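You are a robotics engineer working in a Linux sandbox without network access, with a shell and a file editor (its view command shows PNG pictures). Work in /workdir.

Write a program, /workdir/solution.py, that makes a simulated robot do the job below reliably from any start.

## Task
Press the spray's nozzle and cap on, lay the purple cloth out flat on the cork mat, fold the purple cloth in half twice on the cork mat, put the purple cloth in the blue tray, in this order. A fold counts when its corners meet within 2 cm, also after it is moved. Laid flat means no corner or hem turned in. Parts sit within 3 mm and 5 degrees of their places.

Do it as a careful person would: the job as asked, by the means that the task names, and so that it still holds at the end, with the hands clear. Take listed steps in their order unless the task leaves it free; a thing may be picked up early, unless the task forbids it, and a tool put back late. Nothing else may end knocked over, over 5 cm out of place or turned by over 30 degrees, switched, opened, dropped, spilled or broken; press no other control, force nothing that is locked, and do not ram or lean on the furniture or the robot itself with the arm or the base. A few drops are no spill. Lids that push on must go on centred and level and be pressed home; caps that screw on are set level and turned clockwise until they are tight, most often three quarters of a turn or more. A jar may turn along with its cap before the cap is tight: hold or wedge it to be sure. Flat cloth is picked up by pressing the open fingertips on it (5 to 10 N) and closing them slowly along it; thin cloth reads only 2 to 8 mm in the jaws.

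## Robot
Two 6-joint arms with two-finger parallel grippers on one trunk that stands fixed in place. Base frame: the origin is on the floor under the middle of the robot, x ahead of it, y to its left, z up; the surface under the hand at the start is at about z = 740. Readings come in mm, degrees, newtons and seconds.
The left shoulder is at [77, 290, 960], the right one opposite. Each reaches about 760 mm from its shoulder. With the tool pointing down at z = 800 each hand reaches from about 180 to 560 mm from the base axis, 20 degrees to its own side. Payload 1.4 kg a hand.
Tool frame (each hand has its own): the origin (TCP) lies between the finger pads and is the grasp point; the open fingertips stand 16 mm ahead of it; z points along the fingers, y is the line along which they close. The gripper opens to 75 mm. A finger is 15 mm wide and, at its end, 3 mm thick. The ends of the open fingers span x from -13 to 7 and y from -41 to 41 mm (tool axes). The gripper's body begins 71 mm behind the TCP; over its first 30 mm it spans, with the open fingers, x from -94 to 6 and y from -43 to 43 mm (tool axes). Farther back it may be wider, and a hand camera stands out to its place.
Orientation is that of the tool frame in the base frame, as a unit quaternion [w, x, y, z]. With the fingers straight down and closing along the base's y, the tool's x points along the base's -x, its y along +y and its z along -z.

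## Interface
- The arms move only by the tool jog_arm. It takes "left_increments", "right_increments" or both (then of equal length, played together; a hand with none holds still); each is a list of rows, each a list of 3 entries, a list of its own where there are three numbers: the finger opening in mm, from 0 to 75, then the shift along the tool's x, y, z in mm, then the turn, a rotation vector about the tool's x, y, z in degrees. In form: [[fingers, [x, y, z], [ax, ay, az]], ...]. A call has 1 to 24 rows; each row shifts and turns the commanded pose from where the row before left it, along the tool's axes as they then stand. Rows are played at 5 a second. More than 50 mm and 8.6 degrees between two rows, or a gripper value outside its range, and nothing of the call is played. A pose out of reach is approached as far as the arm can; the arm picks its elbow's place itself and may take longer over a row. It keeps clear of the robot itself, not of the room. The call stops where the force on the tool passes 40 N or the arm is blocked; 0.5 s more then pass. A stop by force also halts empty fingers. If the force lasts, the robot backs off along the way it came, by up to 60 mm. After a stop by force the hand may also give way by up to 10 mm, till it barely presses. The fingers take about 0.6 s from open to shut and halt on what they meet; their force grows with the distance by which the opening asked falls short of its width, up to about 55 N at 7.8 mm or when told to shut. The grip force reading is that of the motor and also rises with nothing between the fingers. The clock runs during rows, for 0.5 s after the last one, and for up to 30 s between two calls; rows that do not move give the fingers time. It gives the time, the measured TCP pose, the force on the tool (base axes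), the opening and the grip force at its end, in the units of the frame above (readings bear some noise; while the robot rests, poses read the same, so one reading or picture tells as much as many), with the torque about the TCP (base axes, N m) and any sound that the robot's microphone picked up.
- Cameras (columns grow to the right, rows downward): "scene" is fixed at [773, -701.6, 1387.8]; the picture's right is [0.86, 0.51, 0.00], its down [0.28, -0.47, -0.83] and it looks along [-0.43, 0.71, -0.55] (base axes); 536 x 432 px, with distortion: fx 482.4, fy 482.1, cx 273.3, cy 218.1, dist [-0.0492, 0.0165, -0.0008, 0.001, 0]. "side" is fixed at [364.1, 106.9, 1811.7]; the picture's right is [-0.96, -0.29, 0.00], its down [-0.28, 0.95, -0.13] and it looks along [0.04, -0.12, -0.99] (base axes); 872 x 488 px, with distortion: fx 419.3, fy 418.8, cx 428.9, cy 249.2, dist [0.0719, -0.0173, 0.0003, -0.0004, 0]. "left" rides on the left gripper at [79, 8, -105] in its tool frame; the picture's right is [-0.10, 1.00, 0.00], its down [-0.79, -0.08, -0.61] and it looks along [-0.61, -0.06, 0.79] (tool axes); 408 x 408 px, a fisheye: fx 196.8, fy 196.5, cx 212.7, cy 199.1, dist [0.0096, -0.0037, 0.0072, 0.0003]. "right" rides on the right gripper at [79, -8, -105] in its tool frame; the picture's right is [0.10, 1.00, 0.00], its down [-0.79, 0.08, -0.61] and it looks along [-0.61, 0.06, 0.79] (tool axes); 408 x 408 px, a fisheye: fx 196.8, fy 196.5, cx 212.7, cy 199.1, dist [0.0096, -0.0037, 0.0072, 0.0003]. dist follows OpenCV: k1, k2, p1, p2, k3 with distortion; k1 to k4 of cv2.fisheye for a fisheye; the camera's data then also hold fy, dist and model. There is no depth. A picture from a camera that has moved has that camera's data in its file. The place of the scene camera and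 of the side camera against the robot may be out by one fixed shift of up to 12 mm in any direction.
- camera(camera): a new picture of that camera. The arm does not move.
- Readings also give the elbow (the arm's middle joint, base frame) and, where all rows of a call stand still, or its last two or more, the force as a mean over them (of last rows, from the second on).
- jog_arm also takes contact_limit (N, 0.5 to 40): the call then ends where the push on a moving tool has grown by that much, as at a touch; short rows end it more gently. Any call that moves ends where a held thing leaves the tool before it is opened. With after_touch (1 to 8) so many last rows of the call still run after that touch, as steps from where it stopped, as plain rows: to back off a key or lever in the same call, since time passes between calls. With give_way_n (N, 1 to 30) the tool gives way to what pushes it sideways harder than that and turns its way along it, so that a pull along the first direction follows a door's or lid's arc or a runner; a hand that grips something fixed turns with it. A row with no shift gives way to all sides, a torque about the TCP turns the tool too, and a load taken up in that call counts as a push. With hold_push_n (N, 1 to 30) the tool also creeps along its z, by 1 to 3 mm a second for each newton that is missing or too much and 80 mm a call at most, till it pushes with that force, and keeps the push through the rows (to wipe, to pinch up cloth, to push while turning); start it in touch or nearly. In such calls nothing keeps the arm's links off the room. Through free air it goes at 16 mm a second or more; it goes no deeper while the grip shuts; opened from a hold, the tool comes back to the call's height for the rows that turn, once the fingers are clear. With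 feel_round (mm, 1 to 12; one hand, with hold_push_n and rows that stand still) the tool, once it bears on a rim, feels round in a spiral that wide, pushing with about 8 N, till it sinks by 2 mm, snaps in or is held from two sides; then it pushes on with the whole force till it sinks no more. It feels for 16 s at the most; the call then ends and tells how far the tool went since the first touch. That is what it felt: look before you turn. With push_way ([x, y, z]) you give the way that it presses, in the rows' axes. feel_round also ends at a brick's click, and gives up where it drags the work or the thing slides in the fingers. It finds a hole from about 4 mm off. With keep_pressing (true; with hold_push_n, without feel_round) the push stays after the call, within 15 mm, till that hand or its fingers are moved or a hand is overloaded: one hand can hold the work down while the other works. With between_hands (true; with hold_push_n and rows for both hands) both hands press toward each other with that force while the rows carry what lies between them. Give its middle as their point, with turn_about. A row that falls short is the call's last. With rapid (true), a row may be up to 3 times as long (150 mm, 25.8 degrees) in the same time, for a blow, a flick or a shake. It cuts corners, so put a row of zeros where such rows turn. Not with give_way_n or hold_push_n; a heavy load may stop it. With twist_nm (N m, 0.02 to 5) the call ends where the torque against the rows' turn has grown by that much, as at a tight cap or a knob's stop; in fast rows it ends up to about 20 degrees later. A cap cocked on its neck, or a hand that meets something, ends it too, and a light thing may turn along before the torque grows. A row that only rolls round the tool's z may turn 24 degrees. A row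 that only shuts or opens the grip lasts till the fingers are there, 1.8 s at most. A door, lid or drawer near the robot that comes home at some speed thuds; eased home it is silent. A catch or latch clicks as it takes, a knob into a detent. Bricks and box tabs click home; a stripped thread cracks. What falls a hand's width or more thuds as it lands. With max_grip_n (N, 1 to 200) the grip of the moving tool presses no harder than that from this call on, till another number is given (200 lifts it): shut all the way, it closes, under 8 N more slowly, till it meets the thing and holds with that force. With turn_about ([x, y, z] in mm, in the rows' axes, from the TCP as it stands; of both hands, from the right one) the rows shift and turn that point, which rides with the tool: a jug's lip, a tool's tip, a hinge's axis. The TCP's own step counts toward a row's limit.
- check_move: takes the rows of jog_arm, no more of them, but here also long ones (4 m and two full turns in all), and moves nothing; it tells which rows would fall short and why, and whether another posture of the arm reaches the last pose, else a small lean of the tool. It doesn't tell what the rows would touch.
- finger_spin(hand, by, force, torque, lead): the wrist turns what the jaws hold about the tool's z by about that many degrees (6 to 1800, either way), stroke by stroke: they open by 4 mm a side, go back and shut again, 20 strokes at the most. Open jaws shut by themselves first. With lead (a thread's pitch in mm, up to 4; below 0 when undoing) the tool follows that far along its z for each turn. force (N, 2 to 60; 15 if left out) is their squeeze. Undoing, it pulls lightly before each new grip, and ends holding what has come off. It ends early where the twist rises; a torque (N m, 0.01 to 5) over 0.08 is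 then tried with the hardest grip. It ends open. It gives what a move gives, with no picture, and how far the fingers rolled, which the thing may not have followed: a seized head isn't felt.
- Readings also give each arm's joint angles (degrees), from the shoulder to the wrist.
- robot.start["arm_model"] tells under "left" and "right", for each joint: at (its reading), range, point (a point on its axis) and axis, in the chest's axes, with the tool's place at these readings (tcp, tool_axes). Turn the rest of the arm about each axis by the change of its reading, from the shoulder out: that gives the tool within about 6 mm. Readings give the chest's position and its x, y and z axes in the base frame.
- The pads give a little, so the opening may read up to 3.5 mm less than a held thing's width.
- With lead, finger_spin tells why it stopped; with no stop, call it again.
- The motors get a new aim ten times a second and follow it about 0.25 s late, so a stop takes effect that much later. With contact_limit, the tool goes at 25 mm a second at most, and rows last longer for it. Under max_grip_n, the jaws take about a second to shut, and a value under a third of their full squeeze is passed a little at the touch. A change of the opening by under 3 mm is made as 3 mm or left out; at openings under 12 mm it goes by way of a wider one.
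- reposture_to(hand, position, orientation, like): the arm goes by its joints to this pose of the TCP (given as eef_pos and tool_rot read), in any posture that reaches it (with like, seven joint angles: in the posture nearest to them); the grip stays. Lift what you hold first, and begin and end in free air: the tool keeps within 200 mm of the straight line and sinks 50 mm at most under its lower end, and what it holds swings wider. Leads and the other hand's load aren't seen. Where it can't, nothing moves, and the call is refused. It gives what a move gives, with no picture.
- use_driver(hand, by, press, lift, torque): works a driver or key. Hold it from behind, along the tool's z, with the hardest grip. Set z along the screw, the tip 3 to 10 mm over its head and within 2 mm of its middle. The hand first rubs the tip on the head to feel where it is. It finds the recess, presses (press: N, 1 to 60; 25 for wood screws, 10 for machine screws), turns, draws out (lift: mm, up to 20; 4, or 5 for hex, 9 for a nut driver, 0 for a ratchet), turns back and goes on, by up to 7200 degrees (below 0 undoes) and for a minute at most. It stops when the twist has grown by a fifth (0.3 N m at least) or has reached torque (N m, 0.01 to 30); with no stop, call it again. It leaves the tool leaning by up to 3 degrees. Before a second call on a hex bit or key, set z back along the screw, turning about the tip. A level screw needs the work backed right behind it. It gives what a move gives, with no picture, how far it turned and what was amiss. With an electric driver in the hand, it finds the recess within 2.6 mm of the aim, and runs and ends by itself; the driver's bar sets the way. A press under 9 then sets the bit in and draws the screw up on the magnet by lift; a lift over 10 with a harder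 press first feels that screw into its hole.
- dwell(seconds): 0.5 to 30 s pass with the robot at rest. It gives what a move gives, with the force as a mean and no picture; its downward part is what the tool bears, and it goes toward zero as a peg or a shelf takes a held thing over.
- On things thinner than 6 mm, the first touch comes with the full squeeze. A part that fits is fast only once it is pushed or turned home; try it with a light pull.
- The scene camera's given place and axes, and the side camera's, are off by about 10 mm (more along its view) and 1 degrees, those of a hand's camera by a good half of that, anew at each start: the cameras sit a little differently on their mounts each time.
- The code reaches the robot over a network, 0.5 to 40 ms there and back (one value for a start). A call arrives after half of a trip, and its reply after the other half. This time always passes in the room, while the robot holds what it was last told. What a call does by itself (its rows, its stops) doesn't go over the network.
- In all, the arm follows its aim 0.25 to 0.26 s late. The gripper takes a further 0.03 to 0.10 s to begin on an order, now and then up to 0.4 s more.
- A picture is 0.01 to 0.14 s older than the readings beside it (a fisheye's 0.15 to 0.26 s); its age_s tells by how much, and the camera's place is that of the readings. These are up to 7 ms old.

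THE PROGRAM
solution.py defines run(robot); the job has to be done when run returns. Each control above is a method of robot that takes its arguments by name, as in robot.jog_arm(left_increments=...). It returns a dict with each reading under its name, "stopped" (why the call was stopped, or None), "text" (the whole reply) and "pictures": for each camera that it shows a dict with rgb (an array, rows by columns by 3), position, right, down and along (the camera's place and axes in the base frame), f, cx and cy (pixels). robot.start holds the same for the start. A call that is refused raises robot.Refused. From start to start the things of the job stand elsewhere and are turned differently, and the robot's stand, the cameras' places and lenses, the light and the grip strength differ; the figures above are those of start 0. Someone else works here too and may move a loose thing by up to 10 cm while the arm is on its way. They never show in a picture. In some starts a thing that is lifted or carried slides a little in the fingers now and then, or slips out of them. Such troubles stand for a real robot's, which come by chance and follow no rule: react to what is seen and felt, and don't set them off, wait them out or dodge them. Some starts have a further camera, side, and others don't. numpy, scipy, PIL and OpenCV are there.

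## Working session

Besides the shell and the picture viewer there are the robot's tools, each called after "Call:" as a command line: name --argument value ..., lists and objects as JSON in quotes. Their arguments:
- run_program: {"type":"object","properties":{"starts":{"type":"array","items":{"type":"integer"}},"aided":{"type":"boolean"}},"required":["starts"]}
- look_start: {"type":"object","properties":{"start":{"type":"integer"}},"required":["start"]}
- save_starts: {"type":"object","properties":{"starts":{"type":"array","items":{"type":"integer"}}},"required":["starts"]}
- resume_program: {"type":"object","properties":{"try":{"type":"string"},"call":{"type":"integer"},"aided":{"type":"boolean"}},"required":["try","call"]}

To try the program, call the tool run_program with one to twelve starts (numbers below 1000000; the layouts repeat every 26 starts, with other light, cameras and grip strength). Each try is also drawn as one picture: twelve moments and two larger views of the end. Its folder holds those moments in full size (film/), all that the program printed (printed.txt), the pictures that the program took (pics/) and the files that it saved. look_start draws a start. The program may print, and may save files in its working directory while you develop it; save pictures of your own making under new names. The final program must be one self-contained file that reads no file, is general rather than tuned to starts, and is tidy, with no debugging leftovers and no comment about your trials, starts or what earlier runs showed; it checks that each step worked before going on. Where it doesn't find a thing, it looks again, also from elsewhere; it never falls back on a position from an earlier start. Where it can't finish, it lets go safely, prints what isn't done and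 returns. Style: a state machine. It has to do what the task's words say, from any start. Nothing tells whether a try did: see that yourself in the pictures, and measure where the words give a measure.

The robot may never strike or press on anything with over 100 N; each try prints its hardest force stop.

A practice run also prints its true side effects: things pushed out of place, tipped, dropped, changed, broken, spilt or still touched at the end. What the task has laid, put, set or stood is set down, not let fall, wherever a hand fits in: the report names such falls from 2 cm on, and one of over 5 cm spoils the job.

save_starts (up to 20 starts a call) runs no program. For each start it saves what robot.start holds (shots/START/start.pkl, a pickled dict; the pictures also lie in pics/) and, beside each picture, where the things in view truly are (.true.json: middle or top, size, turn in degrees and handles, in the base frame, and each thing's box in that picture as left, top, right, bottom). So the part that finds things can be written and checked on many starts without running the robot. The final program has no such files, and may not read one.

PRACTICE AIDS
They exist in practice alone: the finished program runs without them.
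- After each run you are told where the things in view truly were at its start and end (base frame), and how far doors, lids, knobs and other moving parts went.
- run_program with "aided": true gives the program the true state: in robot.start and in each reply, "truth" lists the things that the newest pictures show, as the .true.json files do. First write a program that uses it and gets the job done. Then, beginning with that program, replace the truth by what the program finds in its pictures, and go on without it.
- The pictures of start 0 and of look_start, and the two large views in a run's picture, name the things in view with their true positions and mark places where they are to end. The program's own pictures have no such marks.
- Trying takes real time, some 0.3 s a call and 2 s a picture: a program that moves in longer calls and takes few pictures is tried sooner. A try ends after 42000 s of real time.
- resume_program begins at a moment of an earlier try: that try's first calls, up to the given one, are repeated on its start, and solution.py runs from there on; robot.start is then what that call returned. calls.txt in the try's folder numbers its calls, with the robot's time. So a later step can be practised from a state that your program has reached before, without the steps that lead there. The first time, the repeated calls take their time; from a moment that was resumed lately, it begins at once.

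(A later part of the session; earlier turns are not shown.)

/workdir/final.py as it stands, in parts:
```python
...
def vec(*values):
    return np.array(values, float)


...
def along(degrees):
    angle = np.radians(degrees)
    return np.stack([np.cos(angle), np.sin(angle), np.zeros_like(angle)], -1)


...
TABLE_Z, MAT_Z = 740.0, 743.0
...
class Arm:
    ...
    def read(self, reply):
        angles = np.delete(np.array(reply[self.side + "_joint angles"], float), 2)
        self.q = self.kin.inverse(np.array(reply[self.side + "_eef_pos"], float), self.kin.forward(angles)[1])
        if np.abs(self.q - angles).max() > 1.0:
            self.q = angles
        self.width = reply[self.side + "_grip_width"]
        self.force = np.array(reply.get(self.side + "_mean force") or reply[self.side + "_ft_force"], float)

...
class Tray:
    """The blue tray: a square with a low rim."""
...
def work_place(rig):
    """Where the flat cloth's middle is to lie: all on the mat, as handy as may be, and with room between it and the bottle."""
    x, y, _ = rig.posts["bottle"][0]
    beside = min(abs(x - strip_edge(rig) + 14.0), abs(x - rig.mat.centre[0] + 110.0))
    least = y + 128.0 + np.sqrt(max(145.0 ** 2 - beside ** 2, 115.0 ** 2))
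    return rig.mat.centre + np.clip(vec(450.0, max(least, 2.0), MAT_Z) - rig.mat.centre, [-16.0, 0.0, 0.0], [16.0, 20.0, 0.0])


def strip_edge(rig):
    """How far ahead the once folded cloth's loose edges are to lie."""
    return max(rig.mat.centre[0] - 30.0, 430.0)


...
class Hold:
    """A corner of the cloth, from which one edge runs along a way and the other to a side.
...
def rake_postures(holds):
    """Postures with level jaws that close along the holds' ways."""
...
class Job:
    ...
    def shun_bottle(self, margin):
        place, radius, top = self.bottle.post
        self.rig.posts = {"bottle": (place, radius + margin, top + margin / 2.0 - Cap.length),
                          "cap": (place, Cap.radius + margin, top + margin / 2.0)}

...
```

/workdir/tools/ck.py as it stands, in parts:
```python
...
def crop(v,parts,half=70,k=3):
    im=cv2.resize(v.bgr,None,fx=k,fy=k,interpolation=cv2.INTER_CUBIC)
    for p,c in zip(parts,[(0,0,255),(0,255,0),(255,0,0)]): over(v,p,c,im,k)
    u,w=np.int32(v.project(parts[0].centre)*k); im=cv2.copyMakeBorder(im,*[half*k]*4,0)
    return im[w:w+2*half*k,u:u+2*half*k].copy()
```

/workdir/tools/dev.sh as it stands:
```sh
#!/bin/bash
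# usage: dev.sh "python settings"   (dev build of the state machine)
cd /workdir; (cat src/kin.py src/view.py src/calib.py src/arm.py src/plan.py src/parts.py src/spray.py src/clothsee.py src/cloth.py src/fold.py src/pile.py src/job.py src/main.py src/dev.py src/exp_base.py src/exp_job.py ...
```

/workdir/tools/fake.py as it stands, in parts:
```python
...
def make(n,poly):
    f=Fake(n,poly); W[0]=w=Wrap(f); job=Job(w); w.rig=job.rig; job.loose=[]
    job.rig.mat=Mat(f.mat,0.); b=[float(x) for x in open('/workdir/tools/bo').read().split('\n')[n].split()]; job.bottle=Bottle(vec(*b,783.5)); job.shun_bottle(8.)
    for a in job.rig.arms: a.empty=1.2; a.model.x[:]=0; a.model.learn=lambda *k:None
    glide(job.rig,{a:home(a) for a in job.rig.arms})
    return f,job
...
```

```bash
cd /workdir && tools/dev.sh "TMAX=4000" >/dev/null; cp solution.py /tmp/devbuild.py; cat > tools/reach18.py <<'E'
exec(open('/workdir/tools/fake.py').read())
print=builtins.print
def log(*a): pass
for n in (18,20):
    f,job=make(n,[[0,0]]*4); rig=job.rig; m=rig.mat.centre
    rig.tray=Tray(m+[195,330,0],0.); job.shun_bottle(8.0)
    print(n,m,work_place(rig),strip_edge(rig))
    if n==20: break
    arm=rig.right
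    for yaw in (-10,0,10):
        print('yaw',yaw)
        for x in (400,415,430,445,460):
            row=[]
            for y in range(160,241,10):
                h=Hold(vec(x,y,MAT_Z),along(-90.+yaw),along(180.+yaw),Hold.DEPTH,16.)
                s,p,c=rake_postures({arm:h}); row.append('%5d/%2d'%(c,np.degrees(np.arcsin(-p[arm][2,0]))))
            print(x,' '.join(row))
E
timeout 100 tools/py tools/reach18.py; timeout 60 tools/py tools/force.py 18 take_end,fold_second stripy 2>&1 | tail -12 | cut -c1-200; cp final.py solution.py
```

```text
18 [438.  30. 743.] [450.  50. 743.] 430.0
yaw -10
400    32/39    42/45    72/47  1134/55  2098/12  2098/12  2098/12  2098/12  2098/12
415    36/42    53/45    96/50  2097/12  2097/12  2098/12  2098/12  2098/12  2098/12
430    43/45    72/47  1121/55  2097/12  2097/12  2097/12  2097/12  2097/12  2098/12
445    58/47    96/50  2097/12  2097/12  2097/12  2097/12  2097/12  2097/12  2097/12
460    79/50  1120/55  2096/12  2097/12  2097/12  2097/12  2097/12  2097/12  2097/12
yaw 0
400    18/29    21/32    27/37    33/39    38/45    59/47  1094/52  2096/12  2096/12
415    20/32    24/35    30/39    36/42    48/45    74/50  1109/55  2096/12  2096/12
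430    23/35    28/37    33/42    40/45    60/47    96/50  1128/55  2095/12  2096/12
445    26/37    32/39    37/45    52/47    78/50  1108/55  2095/12  2095/12  2095/12
460    29/39    37/45    46/45    68/50  1096/52  1131/55  2095/12  2095/12  2095/12
yaw 10
400    12/25    14/27    17/29    22/32    25/37    28/39    32/42    41/45    60/47
415    14/27    16/29    19/32    22/35    28/39    32/42    36/45    50/47    72/50
430    16/29    18/32    21/35    24/37    30/39    35/45    44/45    64/50    95/50
445    18/32    21/35    24/37    27/39    31/42    38/45    54/47    79/50  1101/55
460    20/35    24/37    27/39    31/42    35/45    48/47    68/50  1094/52  1123/55
20 [438.  30. 743.] [450.  30. 743.] 430.0
   rake [('r', 21.0, (0, 45), '[9,-5,-8]', 2.5, 0)]
    taken (3, 43, -2) 188
    far (3, 43, -2)
   under 0.0 1.0
    lifted (3, 43, -2) 127
>> take_end -> fold_second cpu 0.6
   lean 40.0
    arc (-18, 21, 40) 0
    down (-18, 21, 40)
    laid (-2, 28, 7)
   GOAL2 [[423.55, 195.92, 0.02, -1.0, -1.0, -0.02], [430.47, -94.07, -0.02, 1.0, -1.0, -0.02]]
>> fold_second -> check_second cpu 0.2
```

View /workdir/runs/153_start330/film.png

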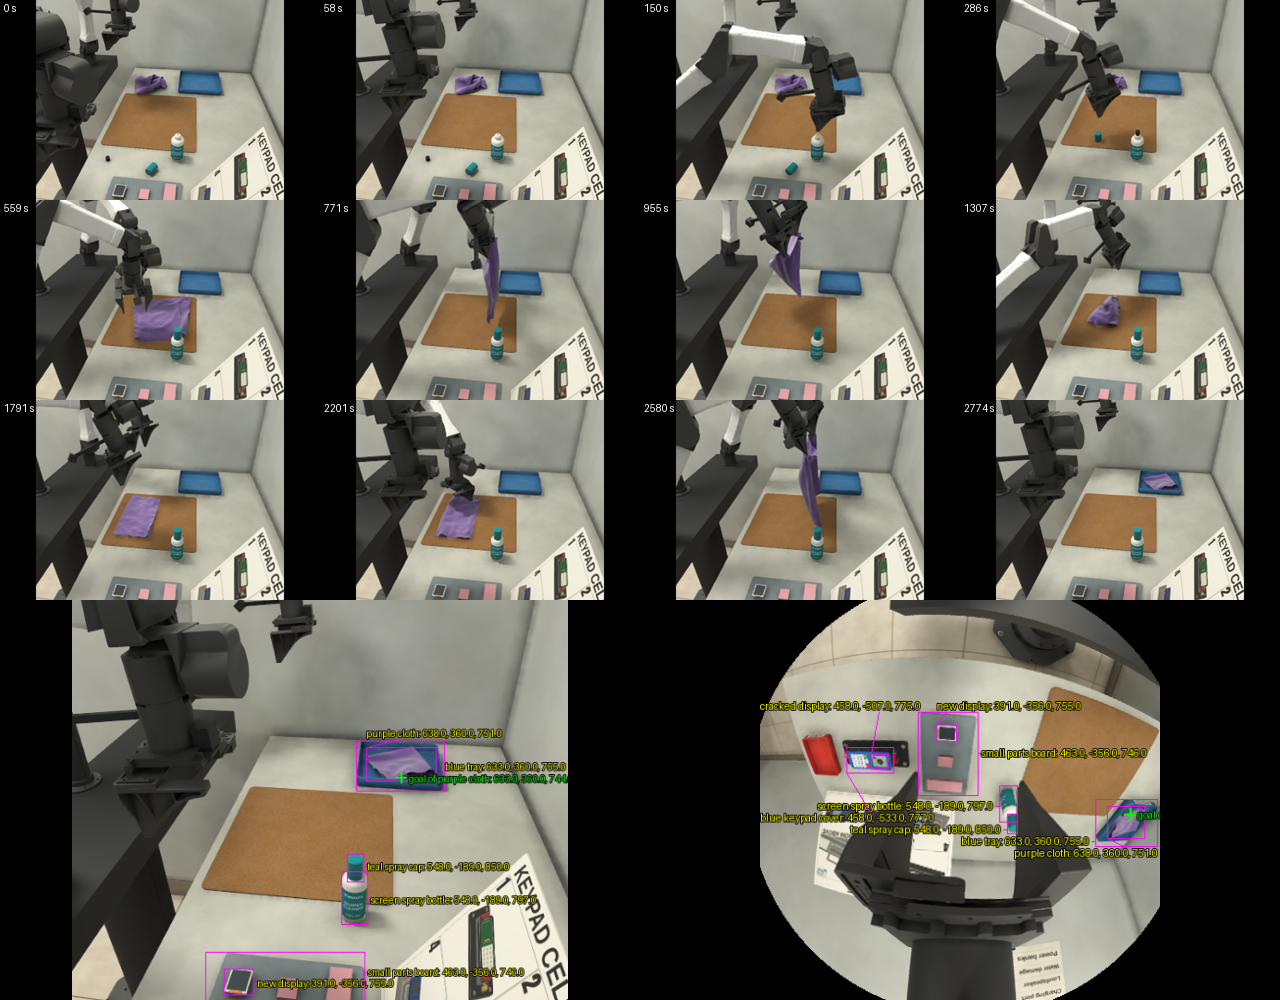

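```bash
cd /workdir && python3 - <<'E'
from PIL import Image, ImageDraw
S=[312,315,316,318,319,321]
o=Image.new('RGB',(1500,800))
for i,s in enumerate(S):
    im=Image.open(f'runs/153_start{s}/film.png').convert('RGB'); w,h=im.size
    c=im.crop((70,h-400,570,h)); ImageDraw.Draw(c).text((5,5),str(s),fill='red'); o.paste(c,(i%3*500,i//3*400))
o.save('view/ends153.png')
E
cmp final.py solution.py && echo "solution = final"; grep -n "SECONDS" solution.py; python3 -c "import ast;ast.parse(open('solution.py').read());import solution;print(solution.run)"; grep -nE "^(import|from) " solution.py; grep -nE "open\(|truth|\blog\(|imwrite|\.save\(|pickle|PAR\b|trial|start [0-9]" solution.py; sed -n 1,22p solution.py
```

```text
solution = final
2142:    SECONDS = 36000.0
2145:        self.rig, self.deadline = Rig(robot), time.monotonic() + self.SECONDS
2402:        return np.interp((self.deadline - time.monotonic()) / self.SECONDS, (0.03, 0.05, 0.09, 0.2, 0.25), (20.0, 7.5, 4.0, 2.5, 0.0))
<function run at 0x7fd492912020>
7:import itertools
8:import re
9:import time
11:import cv2
12:import numpy as np
13:from scipy import ndimage
14:from scipy.optimize import least_squares
15:from scipy.spatial.distance import pdist
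16:from scipy.spatial.transform import Rotation
2051:    shade = np.log(view.sample(view.image.sum(-1), grid) + 0.05)
"""Press the spray's nozzle and cap on, lay the cloth flat on the mat, fold it twice and put it in the tray.

The class Job at the end is the state machine. The arms' readings and the cameras' places are some degrees and millimetres out,
so all of them are first fitted to the edges of the cork mat. Each step is checked by sight or by feel, and a fold whose corners
do not meet is opened and made again. Units are millimetres, degrees, newtons and seconds.
"""
import itertools
import re
import time

import cv2
import numpy as np
from scipy import ndimage
from scipy.optimize import least_squares
from scipy.spatial.distance import pdist
from scipy.spatial.transform import Rotation

# ---------------------------------------------------------------- geometry

UP = np.array([0.0, 0.0, 1.0])
TOOL_DOWN = np.diag([-1.0, 1.0, -1.0])
```

View /workdir/view/ends153.png

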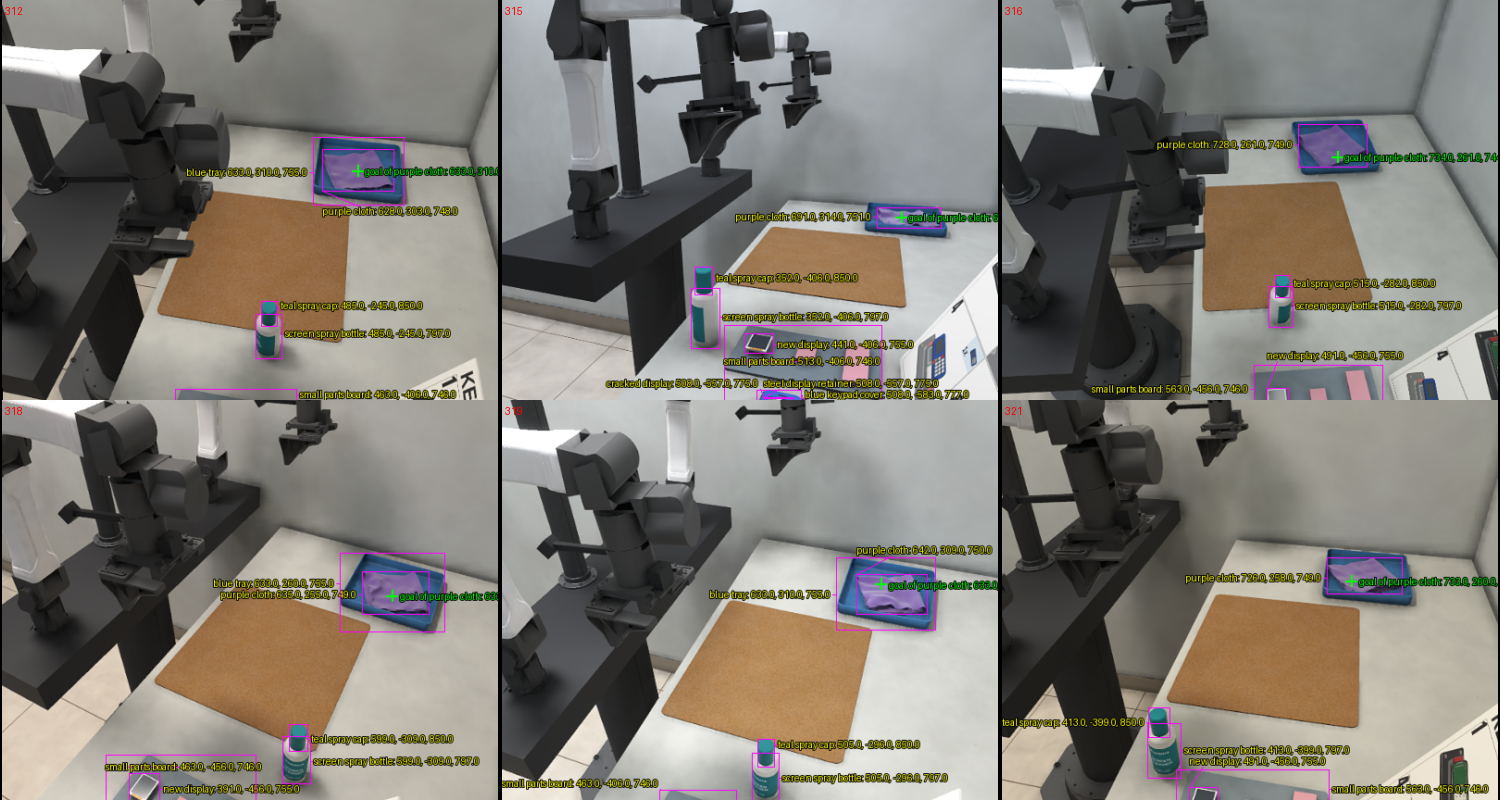

